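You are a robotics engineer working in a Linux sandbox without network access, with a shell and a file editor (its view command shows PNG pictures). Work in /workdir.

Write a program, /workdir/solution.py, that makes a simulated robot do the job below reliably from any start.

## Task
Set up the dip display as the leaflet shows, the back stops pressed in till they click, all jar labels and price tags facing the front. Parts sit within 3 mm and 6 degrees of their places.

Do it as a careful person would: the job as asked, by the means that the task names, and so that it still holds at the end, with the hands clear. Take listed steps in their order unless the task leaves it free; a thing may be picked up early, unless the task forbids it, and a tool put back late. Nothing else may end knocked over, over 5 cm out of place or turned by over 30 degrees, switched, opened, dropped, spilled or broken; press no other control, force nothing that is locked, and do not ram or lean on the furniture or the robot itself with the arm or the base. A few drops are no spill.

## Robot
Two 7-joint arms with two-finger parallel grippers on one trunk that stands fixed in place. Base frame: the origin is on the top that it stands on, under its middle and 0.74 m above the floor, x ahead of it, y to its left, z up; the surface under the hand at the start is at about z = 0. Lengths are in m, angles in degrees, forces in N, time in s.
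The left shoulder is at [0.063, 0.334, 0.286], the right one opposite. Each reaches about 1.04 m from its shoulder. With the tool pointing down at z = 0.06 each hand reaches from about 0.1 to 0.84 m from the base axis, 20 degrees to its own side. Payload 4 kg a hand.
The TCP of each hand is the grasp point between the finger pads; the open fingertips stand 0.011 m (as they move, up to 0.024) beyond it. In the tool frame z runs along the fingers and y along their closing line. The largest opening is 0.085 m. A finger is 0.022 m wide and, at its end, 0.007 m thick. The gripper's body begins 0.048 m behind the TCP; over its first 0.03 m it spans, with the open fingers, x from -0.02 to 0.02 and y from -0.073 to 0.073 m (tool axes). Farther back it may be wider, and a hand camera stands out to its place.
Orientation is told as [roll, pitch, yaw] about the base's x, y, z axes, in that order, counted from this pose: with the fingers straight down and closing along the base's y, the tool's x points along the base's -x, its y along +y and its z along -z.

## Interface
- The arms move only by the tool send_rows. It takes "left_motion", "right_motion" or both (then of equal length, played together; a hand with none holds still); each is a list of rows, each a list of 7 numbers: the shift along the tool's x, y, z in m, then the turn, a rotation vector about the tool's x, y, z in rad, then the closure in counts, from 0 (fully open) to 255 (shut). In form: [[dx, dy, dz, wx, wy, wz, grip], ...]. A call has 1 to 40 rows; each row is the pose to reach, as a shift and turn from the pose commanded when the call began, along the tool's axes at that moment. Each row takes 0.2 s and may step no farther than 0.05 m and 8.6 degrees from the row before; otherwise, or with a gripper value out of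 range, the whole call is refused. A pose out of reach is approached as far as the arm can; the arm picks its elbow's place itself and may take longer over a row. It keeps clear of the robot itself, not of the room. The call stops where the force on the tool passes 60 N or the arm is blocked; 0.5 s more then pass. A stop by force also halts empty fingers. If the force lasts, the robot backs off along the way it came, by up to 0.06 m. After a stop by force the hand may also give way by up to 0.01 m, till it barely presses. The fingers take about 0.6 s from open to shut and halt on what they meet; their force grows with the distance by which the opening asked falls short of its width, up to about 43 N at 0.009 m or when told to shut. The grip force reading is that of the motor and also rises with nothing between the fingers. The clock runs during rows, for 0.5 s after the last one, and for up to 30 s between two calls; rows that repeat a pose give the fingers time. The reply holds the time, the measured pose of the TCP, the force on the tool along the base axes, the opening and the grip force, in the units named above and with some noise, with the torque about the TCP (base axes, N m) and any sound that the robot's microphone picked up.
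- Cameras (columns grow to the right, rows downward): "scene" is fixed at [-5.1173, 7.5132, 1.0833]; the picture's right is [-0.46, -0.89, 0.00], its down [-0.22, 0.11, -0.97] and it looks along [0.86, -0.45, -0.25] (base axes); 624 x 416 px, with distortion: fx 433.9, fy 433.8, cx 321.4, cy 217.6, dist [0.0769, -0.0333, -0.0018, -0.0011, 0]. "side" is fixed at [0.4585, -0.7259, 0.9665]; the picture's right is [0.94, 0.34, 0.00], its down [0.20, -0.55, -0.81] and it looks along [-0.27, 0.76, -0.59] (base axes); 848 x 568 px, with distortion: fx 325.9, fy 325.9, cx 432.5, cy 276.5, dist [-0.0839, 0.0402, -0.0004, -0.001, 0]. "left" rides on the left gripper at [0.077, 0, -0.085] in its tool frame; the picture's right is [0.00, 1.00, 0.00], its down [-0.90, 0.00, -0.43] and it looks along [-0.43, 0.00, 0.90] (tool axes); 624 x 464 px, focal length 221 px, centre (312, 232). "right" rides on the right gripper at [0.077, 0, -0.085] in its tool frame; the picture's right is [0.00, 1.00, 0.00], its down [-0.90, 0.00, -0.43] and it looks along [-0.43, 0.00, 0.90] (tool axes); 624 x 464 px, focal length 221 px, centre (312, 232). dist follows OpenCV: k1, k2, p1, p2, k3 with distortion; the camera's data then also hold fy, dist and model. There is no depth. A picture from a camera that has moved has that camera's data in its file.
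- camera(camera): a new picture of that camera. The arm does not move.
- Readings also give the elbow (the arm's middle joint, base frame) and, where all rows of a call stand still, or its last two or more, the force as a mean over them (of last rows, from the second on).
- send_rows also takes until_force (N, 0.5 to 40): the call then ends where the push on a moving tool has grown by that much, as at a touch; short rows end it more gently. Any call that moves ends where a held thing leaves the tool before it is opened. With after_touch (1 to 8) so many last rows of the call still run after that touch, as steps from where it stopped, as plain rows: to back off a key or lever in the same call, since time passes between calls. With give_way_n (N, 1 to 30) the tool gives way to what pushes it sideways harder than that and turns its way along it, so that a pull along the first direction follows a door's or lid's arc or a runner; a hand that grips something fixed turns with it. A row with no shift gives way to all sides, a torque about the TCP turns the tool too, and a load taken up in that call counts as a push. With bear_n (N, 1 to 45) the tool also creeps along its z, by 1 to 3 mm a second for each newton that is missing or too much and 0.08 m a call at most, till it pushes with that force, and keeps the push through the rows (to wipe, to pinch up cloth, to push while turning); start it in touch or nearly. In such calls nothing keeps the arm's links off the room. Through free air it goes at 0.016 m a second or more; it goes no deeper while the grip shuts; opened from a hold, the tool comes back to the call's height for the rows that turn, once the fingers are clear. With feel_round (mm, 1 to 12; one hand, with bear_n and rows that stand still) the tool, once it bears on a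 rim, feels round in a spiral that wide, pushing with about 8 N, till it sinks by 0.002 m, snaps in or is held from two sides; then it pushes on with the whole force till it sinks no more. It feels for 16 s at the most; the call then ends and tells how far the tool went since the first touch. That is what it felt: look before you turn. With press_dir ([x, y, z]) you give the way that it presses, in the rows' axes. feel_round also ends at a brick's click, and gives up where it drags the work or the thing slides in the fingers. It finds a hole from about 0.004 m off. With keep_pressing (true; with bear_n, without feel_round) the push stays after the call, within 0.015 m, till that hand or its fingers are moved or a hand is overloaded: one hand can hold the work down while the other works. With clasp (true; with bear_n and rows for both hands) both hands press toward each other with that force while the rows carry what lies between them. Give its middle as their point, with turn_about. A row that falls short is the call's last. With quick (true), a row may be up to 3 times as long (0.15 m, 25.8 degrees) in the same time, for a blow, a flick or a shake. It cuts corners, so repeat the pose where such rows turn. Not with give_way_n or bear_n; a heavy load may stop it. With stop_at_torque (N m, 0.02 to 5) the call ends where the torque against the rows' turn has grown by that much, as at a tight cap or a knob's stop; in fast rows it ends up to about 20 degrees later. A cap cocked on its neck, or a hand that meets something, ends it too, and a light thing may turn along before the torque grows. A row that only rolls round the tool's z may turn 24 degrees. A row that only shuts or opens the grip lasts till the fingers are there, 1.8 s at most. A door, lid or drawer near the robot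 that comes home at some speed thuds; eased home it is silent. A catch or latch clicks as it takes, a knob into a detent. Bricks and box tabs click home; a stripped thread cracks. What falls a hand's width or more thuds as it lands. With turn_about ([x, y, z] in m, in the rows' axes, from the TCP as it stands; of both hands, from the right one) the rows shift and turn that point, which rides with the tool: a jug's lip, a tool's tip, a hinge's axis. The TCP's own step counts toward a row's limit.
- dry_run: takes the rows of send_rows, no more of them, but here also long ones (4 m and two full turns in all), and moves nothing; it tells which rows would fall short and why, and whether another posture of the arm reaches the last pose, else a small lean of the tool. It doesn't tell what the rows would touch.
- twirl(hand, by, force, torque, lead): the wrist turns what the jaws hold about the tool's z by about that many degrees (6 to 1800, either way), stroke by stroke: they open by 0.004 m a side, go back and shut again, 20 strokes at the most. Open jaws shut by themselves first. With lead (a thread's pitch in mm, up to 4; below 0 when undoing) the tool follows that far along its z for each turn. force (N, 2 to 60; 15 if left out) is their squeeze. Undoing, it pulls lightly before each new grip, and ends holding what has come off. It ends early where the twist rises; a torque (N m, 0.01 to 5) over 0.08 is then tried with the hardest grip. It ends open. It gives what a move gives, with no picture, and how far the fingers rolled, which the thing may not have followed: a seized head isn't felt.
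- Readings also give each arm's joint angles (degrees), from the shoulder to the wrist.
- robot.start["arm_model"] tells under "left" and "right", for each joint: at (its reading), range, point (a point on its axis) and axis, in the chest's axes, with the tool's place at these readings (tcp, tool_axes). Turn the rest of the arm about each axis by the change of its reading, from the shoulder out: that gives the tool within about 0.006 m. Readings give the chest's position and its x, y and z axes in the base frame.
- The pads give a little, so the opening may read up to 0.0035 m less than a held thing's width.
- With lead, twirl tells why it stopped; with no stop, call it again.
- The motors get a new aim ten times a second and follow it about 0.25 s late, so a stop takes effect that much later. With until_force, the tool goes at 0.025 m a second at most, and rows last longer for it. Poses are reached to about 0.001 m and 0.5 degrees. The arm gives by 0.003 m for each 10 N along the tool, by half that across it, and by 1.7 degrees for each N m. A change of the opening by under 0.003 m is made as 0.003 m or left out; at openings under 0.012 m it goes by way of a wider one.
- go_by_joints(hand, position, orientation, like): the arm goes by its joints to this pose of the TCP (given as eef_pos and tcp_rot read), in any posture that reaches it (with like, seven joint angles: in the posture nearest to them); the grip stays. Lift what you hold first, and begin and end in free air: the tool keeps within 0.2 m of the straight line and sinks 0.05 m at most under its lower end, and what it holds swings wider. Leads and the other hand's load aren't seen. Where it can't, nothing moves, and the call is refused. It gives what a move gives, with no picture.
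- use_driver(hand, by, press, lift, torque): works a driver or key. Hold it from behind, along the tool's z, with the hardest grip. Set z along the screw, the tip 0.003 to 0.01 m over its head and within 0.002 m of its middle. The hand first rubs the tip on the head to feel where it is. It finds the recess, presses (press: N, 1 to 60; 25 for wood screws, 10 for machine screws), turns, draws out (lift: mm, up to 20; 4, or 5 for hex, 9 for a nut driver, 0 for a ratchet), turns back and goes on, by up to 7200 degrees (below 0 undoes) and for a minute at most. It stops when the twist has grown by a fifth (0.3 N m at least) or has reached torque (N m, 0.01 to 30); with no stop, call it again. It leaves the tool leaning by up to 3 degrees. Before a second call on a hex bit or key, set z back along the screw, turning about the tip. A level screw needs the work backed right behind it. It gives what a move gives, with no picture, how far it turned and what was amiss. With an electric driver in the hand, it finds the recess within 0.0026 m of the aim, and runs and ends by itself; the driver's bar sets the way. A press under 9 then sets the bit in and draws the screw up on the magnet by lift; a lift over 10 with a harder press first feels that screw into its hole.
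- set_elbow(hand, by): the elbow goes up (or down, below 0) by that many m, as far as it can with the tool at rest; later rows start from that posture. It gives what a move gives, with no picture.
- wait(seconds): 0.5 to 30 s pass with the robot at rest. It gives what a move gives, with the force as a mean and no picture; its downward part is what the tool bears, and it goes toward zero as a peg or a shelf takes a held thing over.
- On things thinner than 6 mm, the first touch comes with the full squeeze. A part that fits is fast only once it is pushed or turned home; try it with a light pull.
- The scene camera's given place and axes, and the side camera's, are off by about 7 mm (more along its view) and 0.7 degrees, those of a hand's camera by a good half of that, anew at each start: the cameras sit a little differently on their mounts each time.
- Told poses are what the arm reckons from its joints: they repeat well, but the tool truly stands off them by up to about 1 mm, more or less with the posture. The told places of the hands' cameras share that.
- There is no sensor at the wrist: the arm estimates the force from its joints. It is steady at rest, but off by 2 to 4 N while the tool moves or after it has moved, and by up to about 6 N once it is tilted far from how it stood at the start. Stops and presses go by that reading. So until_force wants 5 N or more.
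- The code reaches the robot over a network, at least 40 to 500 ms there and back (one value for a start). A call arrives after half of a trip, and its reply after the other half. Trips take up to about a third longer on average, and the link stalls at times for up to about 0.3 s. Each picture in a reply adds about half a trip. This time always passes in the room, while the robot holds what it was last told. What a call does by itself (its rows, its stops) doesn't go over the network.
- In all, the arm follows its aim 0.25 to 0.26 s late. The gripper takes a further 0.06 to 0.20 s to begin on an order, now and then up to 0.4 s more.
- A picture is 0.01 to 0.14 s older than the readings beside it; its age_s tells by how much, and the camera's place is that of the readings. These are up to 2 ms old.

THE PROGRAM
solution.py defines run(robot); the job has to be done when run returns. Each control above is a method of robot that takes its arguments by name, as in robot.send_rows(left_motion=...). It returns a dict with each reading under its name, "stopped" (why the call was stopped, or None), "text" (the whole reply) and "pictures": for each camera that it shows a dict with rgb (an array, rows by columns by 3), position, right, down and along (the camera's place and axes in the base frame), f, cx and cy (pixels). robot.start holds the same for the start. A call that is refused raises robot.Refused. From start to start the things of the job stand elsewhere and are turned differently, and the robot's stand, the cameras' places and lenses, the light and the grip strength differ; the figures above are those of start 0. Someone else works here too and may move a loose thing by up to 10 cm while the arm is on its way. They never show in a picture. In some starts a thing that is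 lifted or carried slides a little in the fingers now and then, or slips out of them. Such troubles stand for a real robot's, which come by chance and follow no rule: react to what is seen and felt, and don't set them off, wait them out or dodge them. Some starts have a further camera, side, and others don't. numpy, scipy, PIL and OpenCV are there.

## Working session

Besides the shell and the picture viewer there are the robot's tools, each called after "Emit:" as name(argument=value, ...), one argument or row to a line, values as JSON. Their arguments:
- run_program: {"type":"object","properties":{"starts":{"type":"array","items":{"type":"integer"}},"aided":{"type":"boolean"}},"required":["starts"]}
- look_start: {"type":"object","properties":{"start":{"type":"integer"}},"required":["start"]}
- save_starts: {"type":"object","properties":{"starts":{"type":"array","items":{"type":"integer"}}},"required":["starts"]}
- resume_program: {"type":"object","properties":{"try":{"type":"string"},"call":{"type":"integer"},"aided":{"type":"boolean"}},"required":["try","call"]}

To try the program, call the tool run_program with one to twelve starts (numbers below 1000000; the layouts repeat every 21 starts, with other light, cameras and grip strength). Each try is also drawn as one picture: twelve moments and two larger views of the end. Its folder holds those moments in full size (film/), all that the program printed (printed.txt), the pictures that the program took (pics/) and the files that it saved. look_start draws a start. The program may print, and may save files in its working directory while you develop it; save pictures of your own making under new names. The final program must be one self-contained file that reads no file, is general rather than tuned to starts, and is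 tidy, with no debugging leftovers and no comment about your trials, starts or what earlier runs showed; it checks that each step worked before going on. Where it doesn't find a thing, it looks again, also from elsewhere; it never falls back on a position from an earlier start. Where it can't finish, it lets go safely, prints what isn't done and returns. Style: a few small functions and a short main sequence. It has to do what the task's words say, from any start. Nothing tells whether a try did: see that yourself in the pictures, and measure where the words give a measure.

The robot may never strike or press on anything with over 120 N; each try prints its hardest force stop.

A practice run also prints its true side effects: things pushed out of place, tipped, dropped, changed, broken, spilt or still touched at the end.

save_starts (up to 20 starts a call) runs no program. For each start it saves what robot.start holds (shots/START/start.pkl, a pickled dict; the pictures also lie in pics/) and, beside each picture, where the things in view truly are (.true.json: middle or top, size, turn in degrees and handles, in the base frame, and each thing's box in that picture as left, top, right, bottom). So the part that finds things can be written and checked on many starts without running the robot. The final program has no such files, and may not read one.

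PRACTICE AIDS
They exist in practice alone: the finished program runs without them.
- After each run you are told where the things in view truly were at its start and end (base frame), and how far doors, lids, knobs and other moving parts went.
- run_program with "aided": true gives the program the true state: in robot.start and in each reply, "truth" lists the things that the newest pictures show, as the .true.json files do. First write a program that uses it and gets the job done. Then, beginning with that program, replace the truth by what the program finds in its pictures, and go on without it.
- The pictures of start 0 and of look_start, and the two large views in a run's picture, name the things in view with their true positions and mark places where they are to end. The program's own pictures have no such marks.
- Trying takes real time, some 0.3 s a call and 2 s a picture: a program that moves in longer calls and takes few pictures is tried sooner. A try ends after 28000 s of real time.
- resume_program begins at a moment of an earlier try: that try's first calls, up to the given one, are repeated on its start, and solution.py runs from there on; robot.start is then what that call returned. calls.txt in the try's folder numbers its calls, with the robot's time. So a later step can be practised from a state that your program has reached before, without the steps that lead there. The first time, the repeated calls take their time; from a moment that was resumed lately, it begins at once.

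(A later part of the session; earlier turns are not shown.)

View /workdir/m1.png

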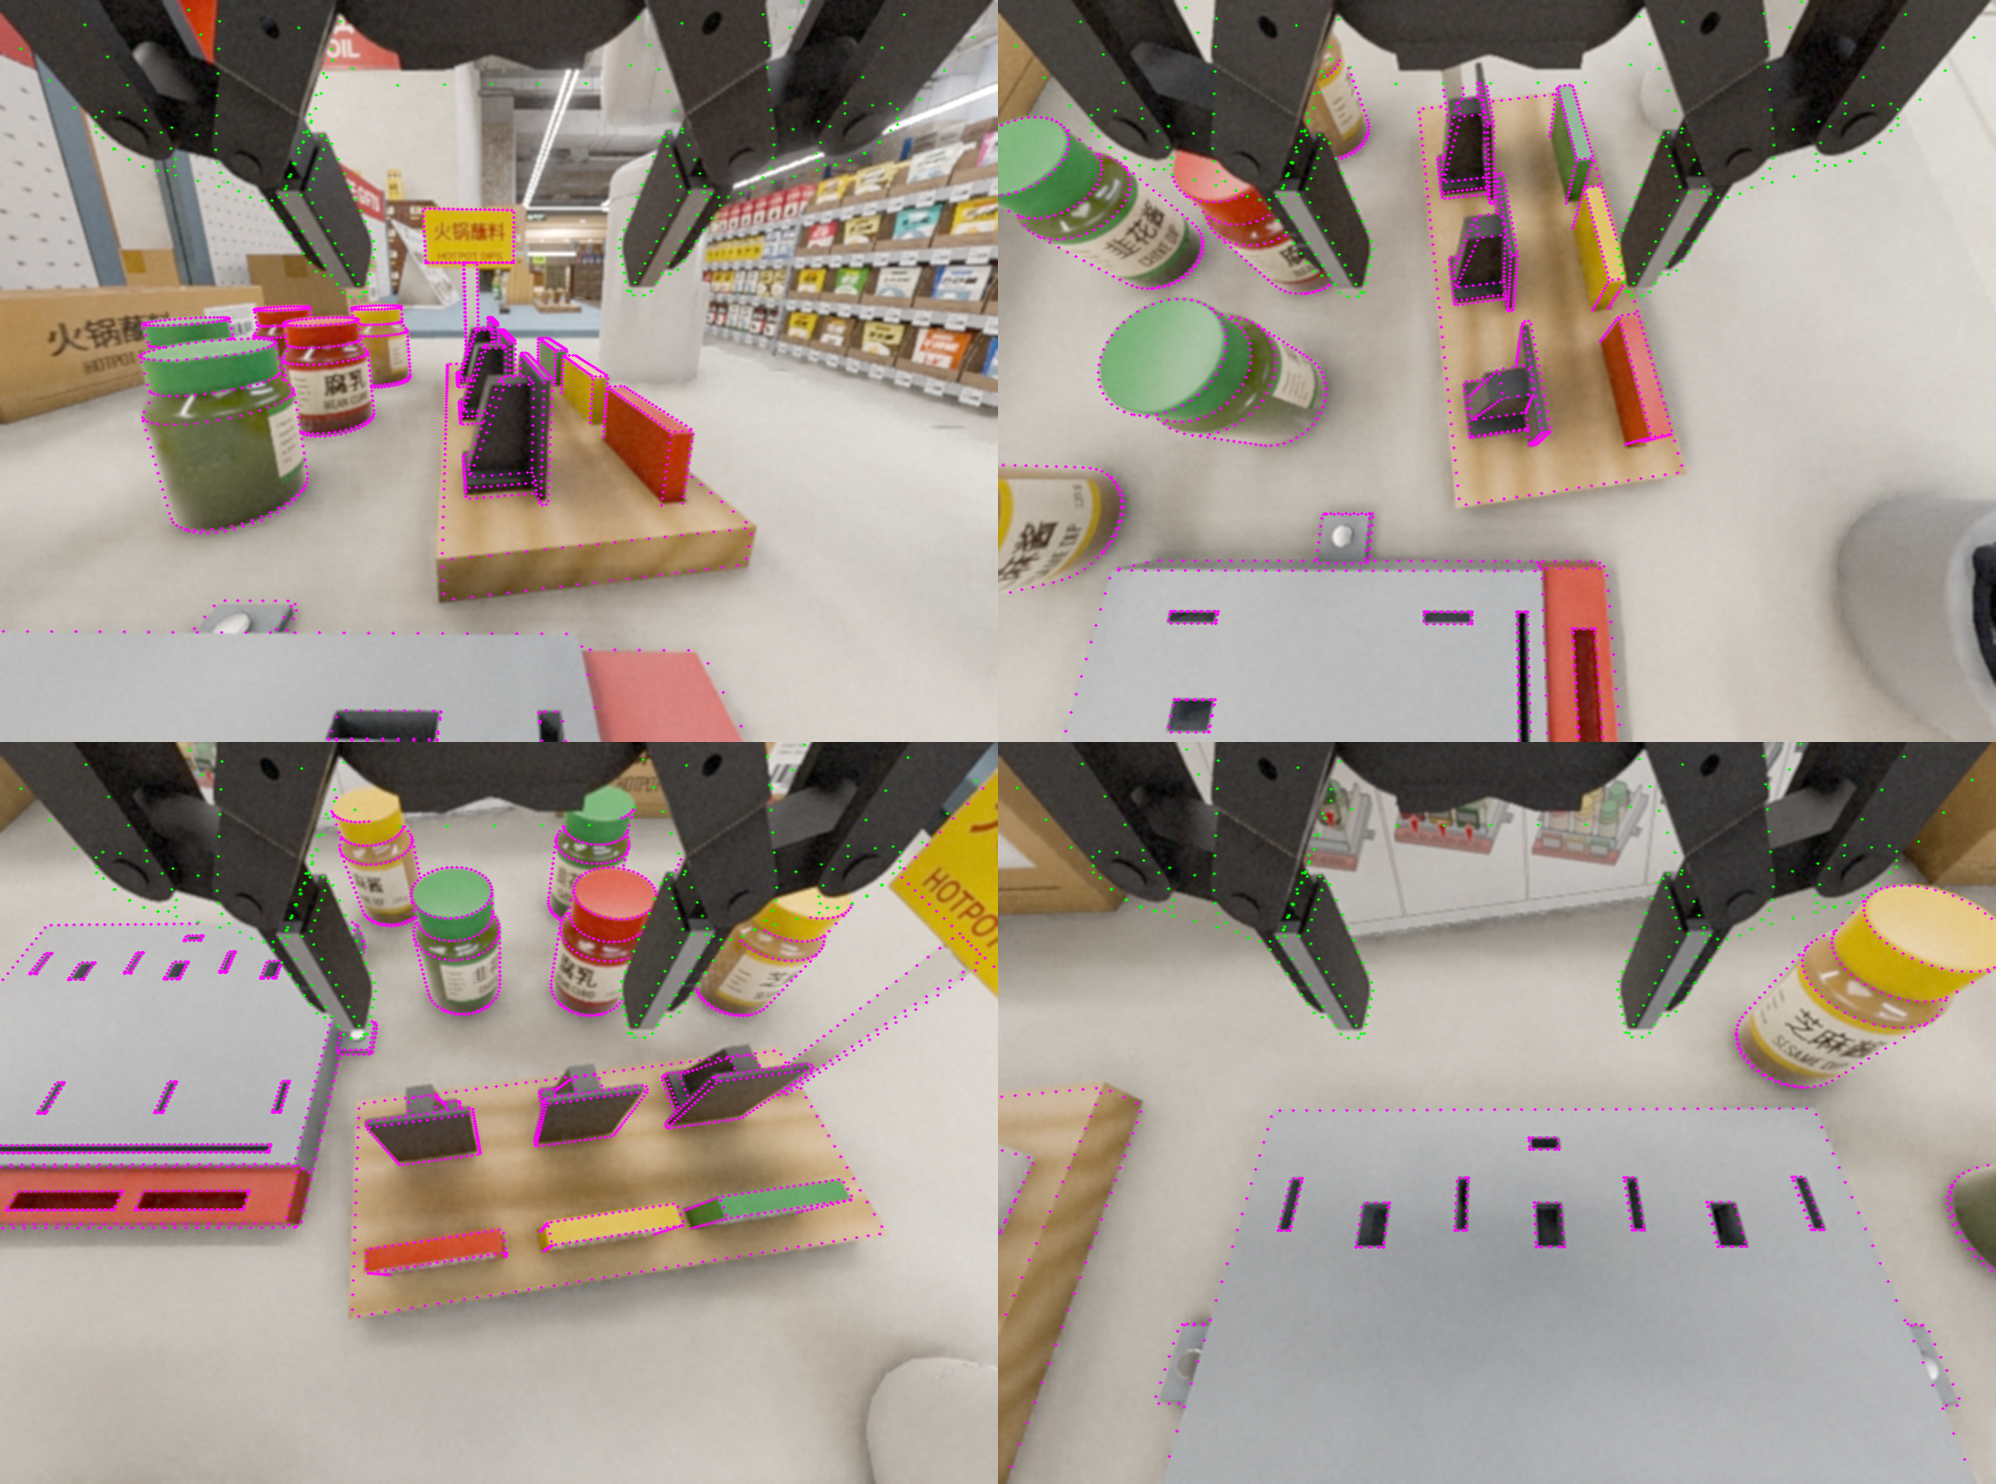

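```bash
cd /workdir && ls -la . src runs && cat src/a_geom.py src/b_see.py dev.py
```

```text
.:
total 4968
drwxr-xr-x  7 agent agent    4096 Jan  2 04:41 .
drwxr-xr-x 22 root  root     4096 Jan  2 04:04 ..
-rw-r--r--  1 agent agent   11863 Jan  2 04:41 built.py
-rw-r--r--  1 agent agent    2579 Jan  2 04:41 dev.py
-rw-r--r--  1 agent agent    1612 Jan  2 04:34 edge.py
-rw-r--r--  1 agent agent    2458 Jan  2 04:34 fitbase.py
-rw-r--r--  1 agent agent    1665 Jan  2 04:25 kin.py
-rw-r--r--  1 agent agent    4381 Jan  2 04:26 lib0.py
-rw-r--r--  1 agent agent 3384498 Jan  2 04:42 m1.png
-rw-r--r--  1 agent agent 1603007 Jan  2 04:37 m2.png
-rw-r--r--  1 agent agent    1480 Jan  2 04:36 meas1.py
-rw-r--r--  1 agent agent    1138 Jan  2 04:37 meas2.py
-rw-r--r--  1 agent agent     204 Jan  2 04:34 mount0R.pkl
drwxr-xr-x  2 agent agent    4096 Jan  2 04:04 pics
drwxr-xr-x  8 agent agent    4096 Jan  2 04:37 runs
drwxr-xr-x 22 agent agent    4096 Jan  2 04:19 shots
-rw-r--r--  1 agent agent    5791 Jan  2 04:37 solution.py
drwxr-xr-x  2 agent agent    4096 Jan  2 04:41 src
drwxr-xr-x  3 agent agent    4096 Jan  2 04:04 start0
-rw-r--r--  1 agent agent     658 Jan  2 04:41 t1.py
-rw-r--r--  1 agent agent    2372 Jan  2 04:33 tools.py

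runs:
total 32
drwxr-xr-x 8 agent agent 4096 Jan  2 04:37 .
drwxr-xr-x 7 agent agent 4096 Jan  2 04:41 ..
drwxr-xr-x 3 agent agent 4096 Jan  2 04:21 002_start1
drwxr-xr-x 4 agent agent 4096 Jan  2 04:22 003_start0
drwxr-xr-x 4 agent agent 4096 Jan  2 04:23 004_start0
drwxr-xr-x 4 agent agent 4096 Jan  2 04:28 005_start0
drwxr-xr-x 4 agent agent 4096 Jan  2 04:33 006_start0
drwxr-xr-x 4 agent agent 4096 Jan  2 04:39 007_start18

src:
total 24
drwxr-xr-x 2 agent agent  4096 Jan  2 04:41 .
drwxr-xr-x 7 agent agent  4096 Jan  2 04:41 ..
-rw-r--r-- 1 agent agent 10417 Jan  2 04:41 a_geom.py
-rw-r--r-- 1 agent agent  1446 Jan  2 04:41 b_see.py
import functools
import itertools

import cv2
import numpy as np
from scipy.spatial import ConvexHull
from scipy.spatial.transform import Rotation

MM = 0.001
X, Y, Z = np.eye(3)


class Trouble(Exception):
    """A step did not work."""


# ---------------------------------------------------------------- poses

def pose(place=(0, 0, 0), turn=(0, 0, 0)):
    """4 x 4 pose from a place and a rotation matrix, or a rotation vector in degrees."""
    out = np.eye(4)
    out[:3, :3] = turn if np.ndim(turn) == 2 else Rotation.from_rotvec(turn, degrees=True).as_matrix()
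    out[:3, 3] = place
    return out


def inv(a):
    return pose(-a[:3, :3].T @ a[:3, 3], a[:3, :3].T)


def apply(a, points):
    return np.asarray(points) @ a[:3, :3].T + a[:3, 3]


def shifted(a, by):
    return pose(a[:3, 3] + by, a[:3, :3])


def twist(a):
    """Shift and rotation vector (rad) of a pose."""
    return np.r_[a[:3, 3], Rotation.from_matrix(a[:3, :3]).as_rotvec()]


def untwist(six):
    return pose(six[:3], np.degrees(six[3:]))


def apart(a, b):
    """Distance and angle (degrees) between two poses."""
    six = twist(inv(a) @ b)
    return np.linalg.norm(six[:3]), np.degrees(np.linalg.norm(six[3:]))


def unit(v):
    return v / np.linalg.norm(v, axis=-1, keepdims=True)


def heading(degrees):
    return np.array([np.cos(np.radians(degrees)), np.sin(np.radians(degrees)), 0])


def yaw_of(a):
    return np.degrees(np.arctan2(a[1, 0], a[0, 0]))


# ---------------------------------------------------------------- shapes (mm; x to the back, z up)

TINTS = dict(table=(186, 178, 166), grey=(150, 157, 164), hole=(25, 25, 25), wood=(182, 138, 84),
             white=(222, 218, 212), black=(48, 46, 46), blue=(140, 166, 182), rail=(190, 50, 42),
             red=(205, 58, 48), yellow=(222, 176, 70), green=(72, 150, 84), label=(215, 200, 175))
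FILLINGS = dict(red=(110, 30, 22), yellow=(165, 115, 55), green=(60, 72, 28))


class Solid:
    """A convex piece: its planes and points along its edges. One without a tint is never looked for."""

    def __init__(self, corners, tint=None, spacing=4):
        corners = np.array(corners, float) * MM
        hull = ConvexHull(corners)
        _, first, face = np.unique(hull.equations.round(6) + 0.0, axis=0, return_index=True, return_inverse=True)
        self.planes = hull.equations[first]
        self.tint = np.array(TINTS.get(tint, tint) if tint else [np.nan] * 3, float)
        self.corners = corners[hull.vertices]
        points, along, faces = [], [], []
        for i, k in itertools.product(range(len(face)), range(3)):
            if face[i] < face[hull.neighbors[i, k]]:
                a, b = corners[np.delete(hull.simplices[i], k)]
                n = max(2, round(np.linalg.norm(b - a) / MM / spacing))
                points += [a + (b - a) * (j + 0.5) / n for j in range(n)]
                along += [unit(b - a)] * n
                faces += [(face[i], face[hull.neighbors[i, k]])] * n
        self.points, self.along, self.faces = np.array(points), np.array(along), np.array(faces)


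def span(size):
    return (-size, size) if np.isscalar(size) else size


def box(x, y, z, tint=None, spacing=4):
    """A box over three ranges; a single number stands for plus and minus that."""
    return Solid(list(itertools.product(span(x), span(y), span(z))), tint, spacing)


def slab(outline, half, tint):
    """An outline in x and z, as thick as 2 * half along y."""
    return Solid([(x, y, z) for x, z in outline for y in (-half, half)], tint)


def turned(profile, tint=None, sides=24, spacing=4):
    """A round solid from (radius, z) pairs."""
    return Solid([heading(360 * k / sides) * r + Z * z for r, z in profile for k in range(sides)], tint, spacing)


def slot(x, y, top, dx, dy, tint='hole'):
    return box((x - dx, x + dx), (y - dy, y + dy), (top - 0.5, top + 0.02), tint, 3)


@functools.cache
def shape(kind, colour=None):
    if kind == 'divider':
        outline = [(s * x, z) for s in (-1, 1) for x, z in ((80, 12), (80, 38), (76, 48), (66, 52))]
        return [slab(outline, 2, 'white')] + [box((x - 10, x + 10), 2, (0, 12), 'white') for x in (-55, 55)]
    if kind == 'stop':
        return [box((-16, -13), 22, (10, 62), 'black', 3), box((-13, 16), 14, (10, 15), 'black', 3),
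                slab([(-13, 15), (14, 15), (-1, 55), (-13, 55)], 6, 'black'), box(8, 5, (0, 10), 'black', 3)]
    if kind == 'fence':
        return [box(2, 104, (0, 34), 'blue')]
    if kind == 'tag':
        return [box(4.5, 28, (0, 42), colour, 3)]
    if kind == 'flag':
        return [box(2, 40, (110, 155), 'yellow'), box(2.3, 6, (0, 110), 'white')]
    if kind == 'jar':
        return [turned([(23, 60), (23, 74)], colour),
                turned([(25, 0), (27, 3), (27, 50), (21, 60)], FILLINGS[colour])]
    if kind == 'base':
        return ([box(96, 120, (0, 20), 'grey', 6), box((-126, -96), 120, (0, 15), 'rail', 6),
                 slot(-87, 0, 20, 2.2, 104.2), slot(80, 0, 20, 2.6, 6.1)]
                + [slot(x, y, 20, 10.2, 2.2) for x in (-55, 55) for y in (-102, -34, 34, 102)]
                + [slot(47, y, 20, 8.2, 5.2) for y in (-68, 0, 68)]
                + [slot(-114, y, 15, 4.9, 28.4, (70, 10, 8)) for y in (-68, 0, 68)]
                + [box(12, y, (0, 5)) for y in ((120, 142), (-142, -120))])
    if kind == 'rack':
        return [box(113, 90, (0, 20), 'wood', 6)]
    if kind == 'board':
        return [box(55, 130, (0, 16), 'wood', 6)]
    if kind == 'table':
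        return [box((-150, 700), 1200, (-30, 0), 'table', 500)]
    raise KeyError(kind)


def knuckle(gap):
    """Place (y, z in mm) of the joint behind a finger pad at this opening."""
    y = gap / MM / 2 + 7.5
    return y, np.sqrt(57.5 ** 2 - (y - 13.2) ** 2) - 77.3


def tip(gap):
    """How far the fingertips stand beyond the TCP."""
    return (knuckle(gap)[1] + 44.5) * MM


@functools.cache
def gripper(gap_mm):
    """The gripper's solids in the tool frame, the two pads first."""
    y, z = knuckle(gap_mm * MM)
    swing = np.arctan2(37, 44) - np.arctan2(y - 13.2, z + 77.3) - np.arctan2(6.1, 31.5)
    crank = 30.6 + 32.1 * np.cos(swing), 32.1 * np.sin(swing) - 83.3

    def link(side, *joints):
        return Solid([(s * half, side * (a + r * np.cos(t)), b + r * np.sin(t)) for (a, b), r, half in joints
                      for s in (-1, 1) for t in np.arange(8) * np.pi / 4])

    def block(side, half, ys, zs):
        return box(half, sorted(side * (y + v) for v in ys), [z + v for v in zs])

    solids = [block(s, 11, (-7.5, -1), (7, 44.5)) for s in (-1, 1)]
    for s in (-1, 1):
        solids += [block(s, 7.5, (-1, 5.5), (0, 38.5)),
                   link(s, ((y, z), 6, 13.5), ((y + 18, z - 6.5), 6, 13.5)),
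                   link(s, ((y + 18, z - 6.5), 6, 13.5), (crank, 7, 13.5)),
                   link(s, ((y, z), 6, 14.5), ((13.2, -77.3), 7, 19.5)),
                   link(s, (crank, 7, 13.5), ((30.6, -83.3), 9, 13.5))]
    palm = [(a * x, b * v, w) for x, v, w in ((12, 20, -48), (30, 42, -80), (38, 42, -105), (38, 42, -142))
            for a in (-1, 1) for b in (-1, 1)]
    return solids + [Solid(palm, spacing=8), box((-56, -30), 20, (-128, -80), spacing=8),
                     box((30, 85), 46, (-190, -135), spacing=10), turned([(46, -310), (42, -142)], None, 8, 15),
                     Solid([(x, v, w) for x, w in ((40, -130), (40, -110), (62, -90), (88, -79), (99, -102), (80, -122))
                            for v in (-22, 22)], spacing=8)]


class Body:
    """A thing in the room: its solids and where it is believed to be."""

    def __init__(self, kind, where, colour=None, solids=None):
        self.kind, self.pose, self.colour = kind, where, colour
        self.solids = solids or shape(kind, colour)
        self.seated = False

    def __str__(self):
        return f'{self.colour} {self.kind}' if self.colour else self.kind

    def skin(self):
        return np.vstack([part for s in self.solids for part in (s.points, s.corners)])


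class Scene:
    """The solids of some bodies in the base frame, for clearances and lines of sight."""

    def __init__(self, bodies):
        self.solids = [s for b in bodies for s in b.solids]
        poses = [b.pose for b in bodies for _ in b.solids]
        self.planes = [s.planes @ inv(p) for s, p in zip(self.solids, poses)]
        corners = [apply(p, s.corners) for s, p in zip(self.solids, poses)]
        self.low, self.high = np.array([c.min(0) for c in corners]), np.array([c.max(0) for c in corners])
        self.owners = [b for b in bodies for _ in b.solids]

    def clearance(self, points, most=0.02):
        """The least distance of the points from any solid, capped at `most`."""
        near = ((self.low < points.max(0) + most) & (self.high > points.min(0) - most)).all(1)
        for i in np.flatnonzero(near):
            close = points[((points > self.low[i] - most) & (points < self.high[i] + most)).all(1)]
            if len(close):
                most = min(most, (close @ self.planes[i][:, :3].T + self.planes[i][:, 3]).max(1).min())
            if most < 0:
                break
        return most

    def cast(self, eye, rays, skip=None):
        """For unit rays: distance to the first solid met, its index and its shaded tint."""
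        depth, hit, tints = np.full(len(rays), np.inf), np.full(len(rays), -1), np.full((len(rays), 3), np.nan)
        middle, radius = (self.low + self.high) / 2 - eye, np.linalg.norm(self.high - self.low, axis=1) / 2
        within = (rays @ middle.T) ** 2 >= (middle ** 2).sum(1) - radius ** 2
        if skip is not None:
            within[np.arange(len(rays)), skip] = False
        for i in np.flatnonzero(within.any(0)):
            rows, planes = np.flatnonzero(within[:, i]), self.planes[i]
            slope = rays[rows] @ planes[:, :3].T + 1e-12
            t = -(planes[:, :3] @ eye + planes[:, 3]) / slope
            entry = np.where(slope < 0, t, -np.inf)
            first = entry.max(1)
            met = (first < np.where(slope > 0, t, np.inf).min(1)) & (first > 0.01) & (first < depth[rows])
            rows = rows[met]
            depth[rows], hit[rows] = first[met], i
            tints[rows] = shaded(self.solids[i].tint, planes[entry.argmax(1)[met], :3])
        return depth, hit, tints


def shaded(tint, normals):
    """The light comes from above: faces that look up are the brightest."""
    return tint * (0.72 + 0.28 * normals[..., 2:3])


# ---------------------------------------------------------------- pictures

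class View:
    """One picture of a hand's camera, with what that hand hides of it."""

    def __init__(self, picture, hand):
        axes = np.stack([picture['right'], picture['down'], picture['along']], 1)
        self.told = pose(picture['position'], Rotation.from_matrix(axes).as_matrix())
        self.hand, self.hand_body, self.nudge = hand, hand.body(), np.eye(4)
        self.f, self.centre = picture['f'], np.array([picture['cx'], picture['cy']]) - 0.5
        self.rgb = cv2.GaussianBlur(picture['rgb'].astype(np.float32), (0, 0), 0.7)
        self.size = np.array(self.rgb.shape[1::-1])

    @property
    def pose(self):
        return self.told @ self.hand.mount @ self.nudge

    def pixels(self, points):
        local = apply(inv(self.pose), points)
        return local[..., :2] / np.maximum(local[..., 2:], 1e-4) * self.f + self.centre

    def rays(self, pixels):
        flat = (pixels - self.centre) / self.f
        return unit(np.c_[flat, np.ones(len(flat))] @ self.pose[:3, :3].T)

    def inside(self, pixels, rim=3):
        return ((pixels > rim) & (pixels < self.size - 1 - rim)).all(-1)

    def sample(self, pixels, image=None):
        grid = pixels.astype(np.float32)
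        return cv2.remap(self.rgb if image is None else image, grid[..., 0], grid[..., 1], cv2.INTER_CUBIC,
                         borderMode=cv2.BORDER_REPLICATE)
import glob, pickle, types, json, sys
from tools import mont, truth, ld
SRC=''.join(open(f).read() for f in sorted(glob.glob('/workdir/src/[a-y]_*.py')))
open('/workdir/built.py','w').write(SRC)
from built import *
TOOL_DOWN=np.diag([-1.,1,-1])
class FakeHand:
    def __init__(s,mount=None): s.mount=np.eye(4) if mount is None else mount
    def set(s,P,gap): s.pose=P; s.gap=gap; return s
    def body(s): return Body('hand',s.pose,solids=gripper(round(s.gap/MM)))
def oldview(f,hand):
    d=ld(f); return View(d['pic'],hand.set(pose(d['p'],d['R']),d['gap']))
def true_world(s):
    T=truth(s); g=lambda n:[t for t in T if n in t['name']]
    W=[Body('table',pose())]
    def P(t): return pose([*t['centre'][:2],t['foot_top_z'][0]],Z*(t['yaw']+90))
    f=g('fence')[0]; rack=pose([*f['centre'][:2],0],Z*f['yaw'])@pose([0,-0.072,0]); W.append(Body('rack',rack))
    W+=[Body('divider',rack@pose([0,y*MM,0.008])) for y in (-72,-36,0,36)]+[Body('fence',rack@pose([0,0.072,0.006],Z*90))]
    f=g('flag')[0]; board=pose([*f['centre'][:2],0],Z*f['yaw'])@pose([-0.030,0.115,0]); W.append(Body('board',board))
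    W+=[Body('stop',board@pose([0.03,y*MM,0.006])) for y in (85,10,-65)]
    W+=[Body('tag',board@pose([-0.035,y*MM,0.005]),c) for y,c in zip((85,10,-65),('red','yellow','green'))]
    W+=[Body('flag',board@pose([0.03,-0.115,0.005],Z*90))]
    W+=[Body('jar',P(t),t['name'].split()[0]) for t in g('jar')]
    W.append(Body('base',pose([*BASES[s%21],0])))
    return W
BASES={0:(.29,.1),7:(.29,-.1),12:(.29,-.2),15:(.29,-.2)}
BASES.update({s:(.29,.2) for s in (2,3,4,6,8,9,11,17,19)}); BASES.update({s:(.24,.25) for s in (5,13,16)}); BASES.update({s:(.24,-.25) for s in (1,10,14,18)})
def overlay(v,bodies,scale=2,gamma=0.6):
    sc=Scene(bodies+[v.hand_body]); im=np.clip((v.rgb[...,::-1].clip(0,255)/255)**gamma*270,0,255).astype('u1'); im=cv2.resize(im,None,fx=scale,fy=scale,interpolation=cv2.INTER_CUBIC)
    eye=v.pose[:3,3]
    for i,(s,b) in enumerate(zip(sc.solids,sc.owners)):
        if b.kind=='table': continue
        P=apply(b.pose,s.points); front=(sc.planes[i][:,:3]@eye+sc.planes[i][:,3]>0)[s.faces]
        n=sc.planes[i][:,:3][s.faces]; sharp=(n[:,0]*n[:,1]).sum(1)<0.9
        P=P[front.any(1)&(sharp|~front.all(1))]
        if not len(P): continue
        d,_,_=sc.cast(eye,unit(P-eye),np.full(len(P),i)); P=P[d>np.linalg.norm(P-eye,axis=1)-0.001]
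        for u in v.pixels(P):
            if v.inside(u,0): cv2.circle(im,tuple((((u+0.5)*scale-0.5)*16).round().astype(int)),14,(255,0,255) if b.kind!='hand' else (0,255,0),-1,cv2.LINE_AA,4)
    return im
```

```bash
cd /workdir && cat kin.py lib0.py tools.py edge.py fitbase.py t1.py
```

```text
import numpy as np
from scipy.spatial.transform import Rotation as Rot
R0=np.diag([-1.,1,-1])
def rot(roll=0,pitch=0,yaw=0): return Rot.from_euler('xyz',[roll,pitch,yaw],degrees=True).as_matrix()@R0
def skew(a): return np.array([[0,-a[2],a[1]],[a[2],0,-a[0]],[-a[1],a[0],0]])
class Kin:
    def __init__(s,start,name):
        m=start['arm_model'][name]; c=np.array(start['chest position'])
        s.q0=np.radians(m['at']); s.lim=np.radians(m['range']); s.pt=np.array(m['point'])+c
        s.ax=np.array(m['axis']); s.ax/=np.linalg.norm(s.ax,axis=1)[:,None]
        s.tcp=np.array(m['tcp'])+c; s.Rt=Rot.from_matrix(np.array(m['tool_axes']).T).as_matrix()
        s.K=[skew(a) for a in s.ax]
    def fk(s,q):
        q=np.atleast_2d(q); n=len(q); R=np.tile(np.eye(3),(n,1,1)); t=np.zeros((n,3)); P=[];A=[]
        for i in range(7):
            P.append(R@s.pt[i]+t); A.append(R@s.ax[i])
            d=(q[:,i]-s.q0[i])[:,None,None]
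            R=R@(np.eye(3)+np.sin(d)*s.K[i]+(1-np.cos(d))*(s.K[i]@s.K[i])); t=P[-1]-R@s.pt[i]
        return R@s.tcp+t,R@s.Rt,np.stack(P,1),np.stack(A,1)
    def ik(s,p,R,q,it=40,margin=0.0):
        q=np.atleast_2d(q).copy()
        for _ in range(it):
            pp,RR,P,A=s.fk(q)
            e=np.hstack([p-pp,0.3*Rot.from_matrix(R@RR.transpose(0,2,1)).as_rotvec()])
            J=np.concatenate([np.cross(A,pp[:,None]-P),0.3*A],2).transpose(0,2,1)
            dq=(J.transpose(0,2,1)@np.linalg.solve(J@J.transpose(0,2,1)+1e-4*np.eye(6),e[...,None]))[...,0]
            dq/=np.maximum(1,np.abs(dq).max(1,keepdims=True)/0.4)
            q=np.clip(q+dq,s.lim[:,0]+margin,s.lim[:,1]-margin)
        return q,np.linalg.norm(e,axis=1)
import numpy as np
from scipy.spatial.transform import Rotation as Rot
R0=np.diag([-1.,1,-1])
def rot(roll=0,pitch=0,yaw=0): return Rot.from_euler('xyz',[roll,pitch,yaw],degrees=True).as_matrix()@R0
def skew(a): return np.array([[0,-a[2],a[1]],[a[2],0,-a[0]],[-a[1],a[0],0]])
class Kin:
    def __init__(s,start,name):
        m=start['arm_model'][name]; c=np.array(start['chest position'])
        s.q0=np.radians(m['at']); s.lim=np.radians(m['range']); s.pt=np.array(m['point'])+c
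        s.ax=np.array(m['axis']); s.ax/=np.linalg.norm(s.ax,axis=1)[:,None]
        s.tcp=np.array(m['tcp'])+c; s.Rt=Rot.from_matrix(np.array(m['tool_axes']).T).as_matrix()
        s.K=[skew(a) for a in s.ax]
    def fk(s,q):
        q=np.atleast_2d(q); n=len(q); R=np.tile(np.eye(3),(n,1,1)); t=np.zeros((n,3)); P=[];A=[]
        for i in range(7):
            P.append(R@s.pt[i]+t); A.append(R@s.ax[i])
            d=(q[:,i]-s.q0[i])[:,None,None]
            R=R@(np.eye(3)+np.sin(d)*s.K[i]+(1-np.cos(d))*(s.K[i]@s.K[i])); t=P[-1]-R@s.pt[i]
        return R@s.tcp+t,R@s.Rt,np.stack(P,1),np.stack(A,1)
    def ik(s,p,R,q,it=40,margin=0.0):
        q=np.atleast_2d(q).copy()
        for _ in range(it):
            pp,RR,P,A=s.fk(q)
            e=np.hstack([p-pp,0.3*Rot.from_matrix(R@RR.transpose(0,2,1)).as_rotvec()])
            J=np.concatenate([np.cross(A,pp[:,None]-P),0.3*A],2).transpose(0,2,1)
            dq=(J.transpose(0,2,1)@np.linalg.solve(J@J.transpose(0,2,1)+1e-4*np.eye(6),e[...,None]))[...,0]
            dq/=np.maximum(1,np.abs(dq).max(1,keepdims=True)/0.4)
            q=np.clip(q+dq,s.lim[:,0]+margin,s.lim[:,1]-margin)
        return q,np.linalg.norm(e,axis=1)
import cv2, pickle, time
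np.set_printoptions(precision=4,suppress=True,linewidth=200)
CAMP=np.array([0.077,0,-0.085]); CAMR=np.array([[0,1,0],[-0.9025,0,-0.4307],[-0.4307,0,0.9025]]).T
def euler(R): return Rot.from_matrix(R@R0).as_euler('xyz',degrees=True)
def aim(eye,target,down):
    z=np.array(target,float)-eye; z/=np.linalg.norm(z); y=np.array(down,float)-z*np.dot(down,z); y/=np.linalg.norm(y)
    R=np.stack([np.cross(y,z),y,z],1)@CAMR.T
    return np.array(eye)-R@CAMP,R
class Hand:
    def __init__(s,robot,name,start=None):
        s.robot=robot; s.name=name; s.grip=0; s.read(robot.start); s.sync(); s.kin=Kin(start or robot.start,name)
    def read(s,r):
        s.last=r; s.mp=np.array(r[s.name+'_eef_pos']); s.mR=rot(*r[s.name+'_tcp_rot']); s.gap=r[s.name+'_finger_gap']; s.force=np.array(r[s.name+'_ft_force']); s.q=np.radians(r[s.name+'_joint angles'])
    def sync(s): s.p=s.mp.copy(); s.R=s.mR.copy()
    def rows(s,p,R,grip,step=0.045,astep=8):
        d=s.R.T@(np.array(p)-s.p); w=Rot.from_matrix(s.R.T@R).as_rotvec()
        n=int(max(1,np.ceil(np.linalg.norm(d)/step),np.ceil(np.degrees(np.linalg.norm(w))/astep)))
        return [[*map(float,d*k/n),*map(float,w*k/n),grip] for k in range(1,n+1)]
    def move(s,p=None,R=None,grip=None,step=0.045,hold=0,**kw):
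        p=s.p if p is None else np.array(p,float); R=s.R if R is None else R
        if grip is not None: s.grip=grip
        rows=s.rows(p,R,s.grip,step); rows+=[rows[-1]]*hold
        r=s.robot.send_rows(**{s.name+'_motion':rows},**kw); s.read(r)
        s.p=p.copy(); s.R=R.copy()
        e=np.linalg.norm(s.mp-p); a=np.degrees(Rot.from_matrix(s.mR.T@R).magnitude())
        if r['stopped'] or e>0.005 or a>2: print('stopped',r['stopped'],e,a); s.sync()
        return r
    def goto(s,p,R):
        rng=np.random.default_rng(0)
        seeds=np.vstack([s.q,np.radians([0,20,0,90,0,70,0])+rng.uniform(-1,1,(60,7))*np.radians([150,20,60,20,60,20,170])])
        q,e=s.kin.ik(np.array(p),R,seeds,margin=0.1)
        _,_,P,_=s.kin.fk(q)
        cost=1000*e-5*P[:,3,2]+0.05*np.abs(q-s.q).sum(1)
        q=q[np.argmin(cost)]
        r=s.robot.go_by_joints(hand=s.name,position=[float(x) for x in p],orientation=[float(x) for x in euler(R)],like=[float(x) for x in np.degrees(q)])
        s.read(r); s.p=np.array(p,float); s.R=R.copy()
        print('goto',np.degrees(q).round(),np.degrees(s.q).round(),(s.mp-p)*1000,r['stopped'],r['t'])
        return r
    def pic(s,tag=None):
        r=s.robot.camera(camera=s.name)
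        p=r['pictures'][s.name]
        if tag: pickle.dump({'pic':p,'p':s.mp,'R':s.mR,'gap':s.gap,'truth':r.get('truth'),'q':s.q},open(tag+'.pkl','wb')); cv2.imwrite(tag+'.png',p['rgb'][...,::-1])
        return p
import json, glob, pickle, numpy as np, cv2
def truth(s):
    out=[]
    for f in glob.glob(f'/workdir/shots/{s}/pics/*.true.json'):
        for t in json.load(open(f))['things']:
            if not any(t['name']==u['name'] and t['centre']==u['centre'] for u in out): out.append(t)
    return sorted(out,key=lambda t:(t['name'],t['centre'][1]))
def mont(files,out,cols=2,scale=1.0,rot=False,crop=None):
    ims=[]
    for f in files:
        a=cv2.imread(f) if isinstance(f,str) else f
        if crop: a=a[crop[1]:crop[3],crop[0]:crop[2]]
        if rot: a=a[::-1,::-1]
        a=cv2.resize(a,None,fx=scale,fy=scale,interpolation=cv2.INTER_CUBIC if scale>1 else cv2.INTER_AREA)
        ims.append(a)
    h=max(a.shape[0] for a in ims); w=max(a.shape[1] for a in ims)
    ims=[np.pad(a,((0,h-a.shape[0]),(0,w-a.shape[1]),(0,0))) for a in ims]
    while len(ims)%cols: ims.append(np.zeros_like(ims[0]))
    cv2.imwrite(out,np.vstack([np.hstack(ims[i:i+cols]) for i in range(0,len(ims),cols)]))
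def ray(p,uv): 
    return p['along']+p['right']*(uv[0]-p['cx'])/p['f']+p['down']*(uv[1]-p['cy'])/p['f']
def back(p,uv,z):
    d=ray(p,uv); return p['position']+d*(z-p['position'][2])/d[2]
def tri(obs):
    A=np.zeros((3,3)); b=np.zeros(3)
    for p,uv in obs:
        d=ray(p,uv); d/=np.linalg.norm(d); M=np.eye(3)-np.outer(d,d); A+=M; b+=M@p['position']
    return np.linalg.solve(A,b)
def ld(f): return pickle.load(open(f,'rb'))
np.set_printoptions(precision=4,suppress=True,linewidth=200)
def proj(p,P):
    q=np.asarray(P)-p['position']; z=q@p['along']
    return np.stack([q@p['right']/z*p['f']+p['cx'],q@p['down']/z*p['f']+p['cy']],-1)
def rectify(p,c,half,res,z,yaw=0):
    X,Y=np.meshgrid(np.arange(half[0],-half[0],-res),np.arange(half[1],-half[1],-res),indexing='ij')
    cs,sn=np.cos(np.radians(yaw)),np.sin(np.radians(yaw))
    uv=proj(p,np.stack([c[0]+cs*X-sn*Y,c[1]+sn*X+cs*Y,0*X+z],-1)).astype('f4')
    return cv2.remap(p['rgb'],uv[...,0],uv[...,1],cv2.INTER_CUBIC)[...,::-1].copy()
def grid(im,half,res,step=0.01):
    for k in np.arange(-round(half[0]/step),round(half[0]/step)+1):
        v=int(round((half[0]-k*step)/res)); cv2.line(im,(0,v),(8 if k%5 else 20,v),(0,255,255),1)
    for k in np.arange(-round(half[1]/step),round(half[1]/step)+1):
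        u=int(round((half[1]-k*step)/res)); cv2.line(im,(u,0),(u,8 if k%5 else 20),(0,255,255),1)
    return im
from tools import *
from scipy.spatial.transform import Rotation as Rot
from scipy.optimize import least_squares
from scipy.ndimage import map_coordinates
def rv(w): return Rot.from_rotvec(w).as_matrix()
def cam(p,m):
    R=np.stack([p['right'],p['down'],p['along']],1); R=Rot.from_matrix(R).as_matrix()
    q=dict(p); q['position']=p['position']+R@m[:3]; R=R@rv(m[3:6]); q['right'],q['down'],q['along']=R.T
    if len(m)>6: q['f']=p['f']*(1+m[6])
    return q
def rect_pts(cx,cy,sx,sy,z,n=None,inset=0.0015):
    P=[];T=[]
    for k,(a,b) in enumerate([((1,-1),(1,1)),((1,1),(-1,1)),((-1,1),(-1,-1)),((-1,-1),(1,-1))]):
        A=np.array([cx+a[0]*sx/2,cy+a[1]*sy/2,z]); B=np.array([cx+b[0]*sx/2,cy+b[1]*sy/2,z]); L=np.linalg.norm(B-A); t=(B-A)/L
        m=n[k%2]; s=np.linspace(inset,L-inset,m) if m>1 else np.array([L/2])
        P.append(A+s[:,None]*t); T.append(np.tile(np.cross(t,[0,0,1]),(m,1)))
    return np.vstack(P),np.vstack(T)   # T outward normal
def measure(c,img,P,N,r,thr=4):
    uv=proj(c,P); t=proj(c,P+np.cross(N,[0,0,1])*1e-4)-uv; o=proj(c,P+N*1e-4)-uv
    n=np.stack([-t[:,1],t[:,0]],1); n/=np.linalg.norm(n,axis=1)[:,None]; n*=np.sign((n*o).sum(1))[:,None]
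    s=np.arange(-r-1,r+1.01,0.25); Q=uv[:,None]+s[None,:,None]*n[:,None]
    pr=map_coordinates(img,[Q[...,1],Q[...,0]],order=3,mode='nearest')
    g=pr[:,4:]-pr[:,:-4]; s=s[2:-2]; k=np.clip(g.argmax(1),1,len(s)-2); i=np.arange(len(k))
    a,b,cc=g[i,k-1],g[i,k],g[i,k+1]; d=s[k]+0.25*0.5*(a-cc)/np.minimum(a-2*b+cc,-1e-6)
    ok=(b>thr)&(abs(d)<r)&(uv[:,0]>4)&(uv[:,0]<619)&(uv[:,1]>4)&(uv[:,1]<459)
    return uv+d[:,None]*n,n,ok
from edge import *
d='runs/006_start0/'
V=[ld(d+f'cal{i}.pkl')['pic'] for i in range(12)]
G=[cv2.GaussianBlur(v['rgb'].astype('f4').mean(2),(0,0),0.6) for v in V]
G2=[cv2.GaussianBlur(v['rgb'][...,0].astype('f4'),(0,0),0.6) for v in V]
names='x y z yaw pitch dx dl dw hx hl hw gx gl gw fx fl fw tx tl tw tz tp bx bl bw rx'.split()
g0=np.array([0.293,0.0995,0.02,0,0.069,0.056,0.0205,0.0046,0.049,0.0166,0.0106,0.082,0.005,0.0126,-0.088,0.0046,0.212,-0.115,0.010,0.058,0.015,0.069,0,0.195,0.244,-0.127])
def model(g):
    p=dict(zip(names,g)); L=[]
    for k in range(4):
        for s in (-1,1): L.append(rect_pts(s*p['dx'],(k-1.5)*p['pitch'],p['dl'],p['dw'],p['z'],(1,8))+(0,1))
    for k in range(3): L.append(rect_pts(p['hx'],(k-1)*p['pitch'],p['hl'],p['hw'],p['z'],(4,6))+(0,1))
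    L.append(rect_pts(p['gx'],0,p['gl'],p['gw'],p['z'],(5,1))+(0,1))
    L.append(rect_pts(p['fx'],0,p['fl'],p['fw'],p['z'],(20,1))+(0,1))
    for k in range(3): L.append(rect_pts(p['tx'],(k-1)*p['tp'],p['tl'],p['tw'],p['tz'],(10,3))+(1,1))
    L.append(rect_pts(p['bx'],0,p['bl'],p['bw'],p['z'],(15,15),0.01)+(2,1))
    R=rv([0,0,p['yaw']])
    P=np.vstack([l[0] for l in L])@R.T+[p['x'],p['y'],0]; N=np.vstack([l[1] for l in L])@R.T
    return P,N,np.concatenate([[l[2]]*len(l[0]) for l in L])
G3=[cv2.GaussianBlur(v['rgb'][...,0].astype('f4')-v['rgb'][...,2],(0,0),0.8) for v in V]
x=np.concatenate([g0,np.zeros(7),np.zeros(6*len(V))]); ng=len(g0)
def cams(x): return [cam(cam(v,x[ng:ng+7]),x[ng+7+6*i:ng+13+6*i]) for i,v in enumerate(V)]
for it,(r,w) in enumerate([(8,1e5),(6,1e5),(3,1e5),(2,1e5),(1.5,1e5),(1.5,1e5),(1.5,300),(1.2,300)]):
    P,N,K=model(x[:ng]); M=[]
    for c,a,b,e in zip(cams(x),G,G2,G3):
        m=[measure(c,im,P,N,r,t) for im,t in ((a,10),(b,10),(e,3))]
        M.append([np.choose(K[:,None],[u[0] for u in m]),np.choose(K[:,None],[u[1] for u in m]),np.choose(K,[u[2] for u in m])])
    def res(x):
        P,N,K=model(x[:ng])
        return np.concatenate([((proj(c,P[ok])-q[ok])*n[ok]).sum(1) for c,(q,n,ok) in zip(cams(x),M)]+[x[ng+7:]*w*np.tile([1,1,1,.2,.2,.2],len(V)),(x[4:ng]-g0[4:])*(1e4 if it<2 else 1),x[ng+6:ng+7]*(1e4 if it<4 else 1)])
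    s=least_squares(res,x,loss='soft_l1',f_scale=0.3,x_scale=1e-3,max_nfev=15); x=s.x
    print(it,np.median(abs(s.fun)),len(s.fun),x[ng:ng+7])
    if it in(5,7): print({n:round(v*1000,2) for n,v in zip(names,x)})
print(x[ng+7:].reshape(-1,6)*1000)
pickle.dump(x[ng:ng+7],open('mount0R.pkl','wb'))
from dev import *
m=ld('mount0R.pkl'); H=FakeHand(untwist(m[:6])); W=true_world(0)
o=[]
for f in ('runs/006_start0/stop0.pkl','runs/006_start0/stop1.pkl','runs/004_start0/board0.pkl','runs/004_start0/base2.pkl'):
    v=oldview(f,H); v.centre+=0.5; o.append(overlay(v,W,scale=1.6)[::-1,::-1])
mont(o,'m1.png',2)
from tools import ray
p=ld('shots/0/start.pkl')['pictures']['side']
for uv in ((383,345),(372,312),(340,240),(298,125),(312,108)):
    u=cv2.undistortPoints(np.array([[uv]],'f8'),np.array([[p['f'],0,p['cx']],[0,p['f'],p['cy']],[0,0,1]]),p['dist'])[0,0]
    d=p['along']+u[0]*p['right']+u[1]*p['down']; print(p['position']-d*p['position'][1]/d[1])
```

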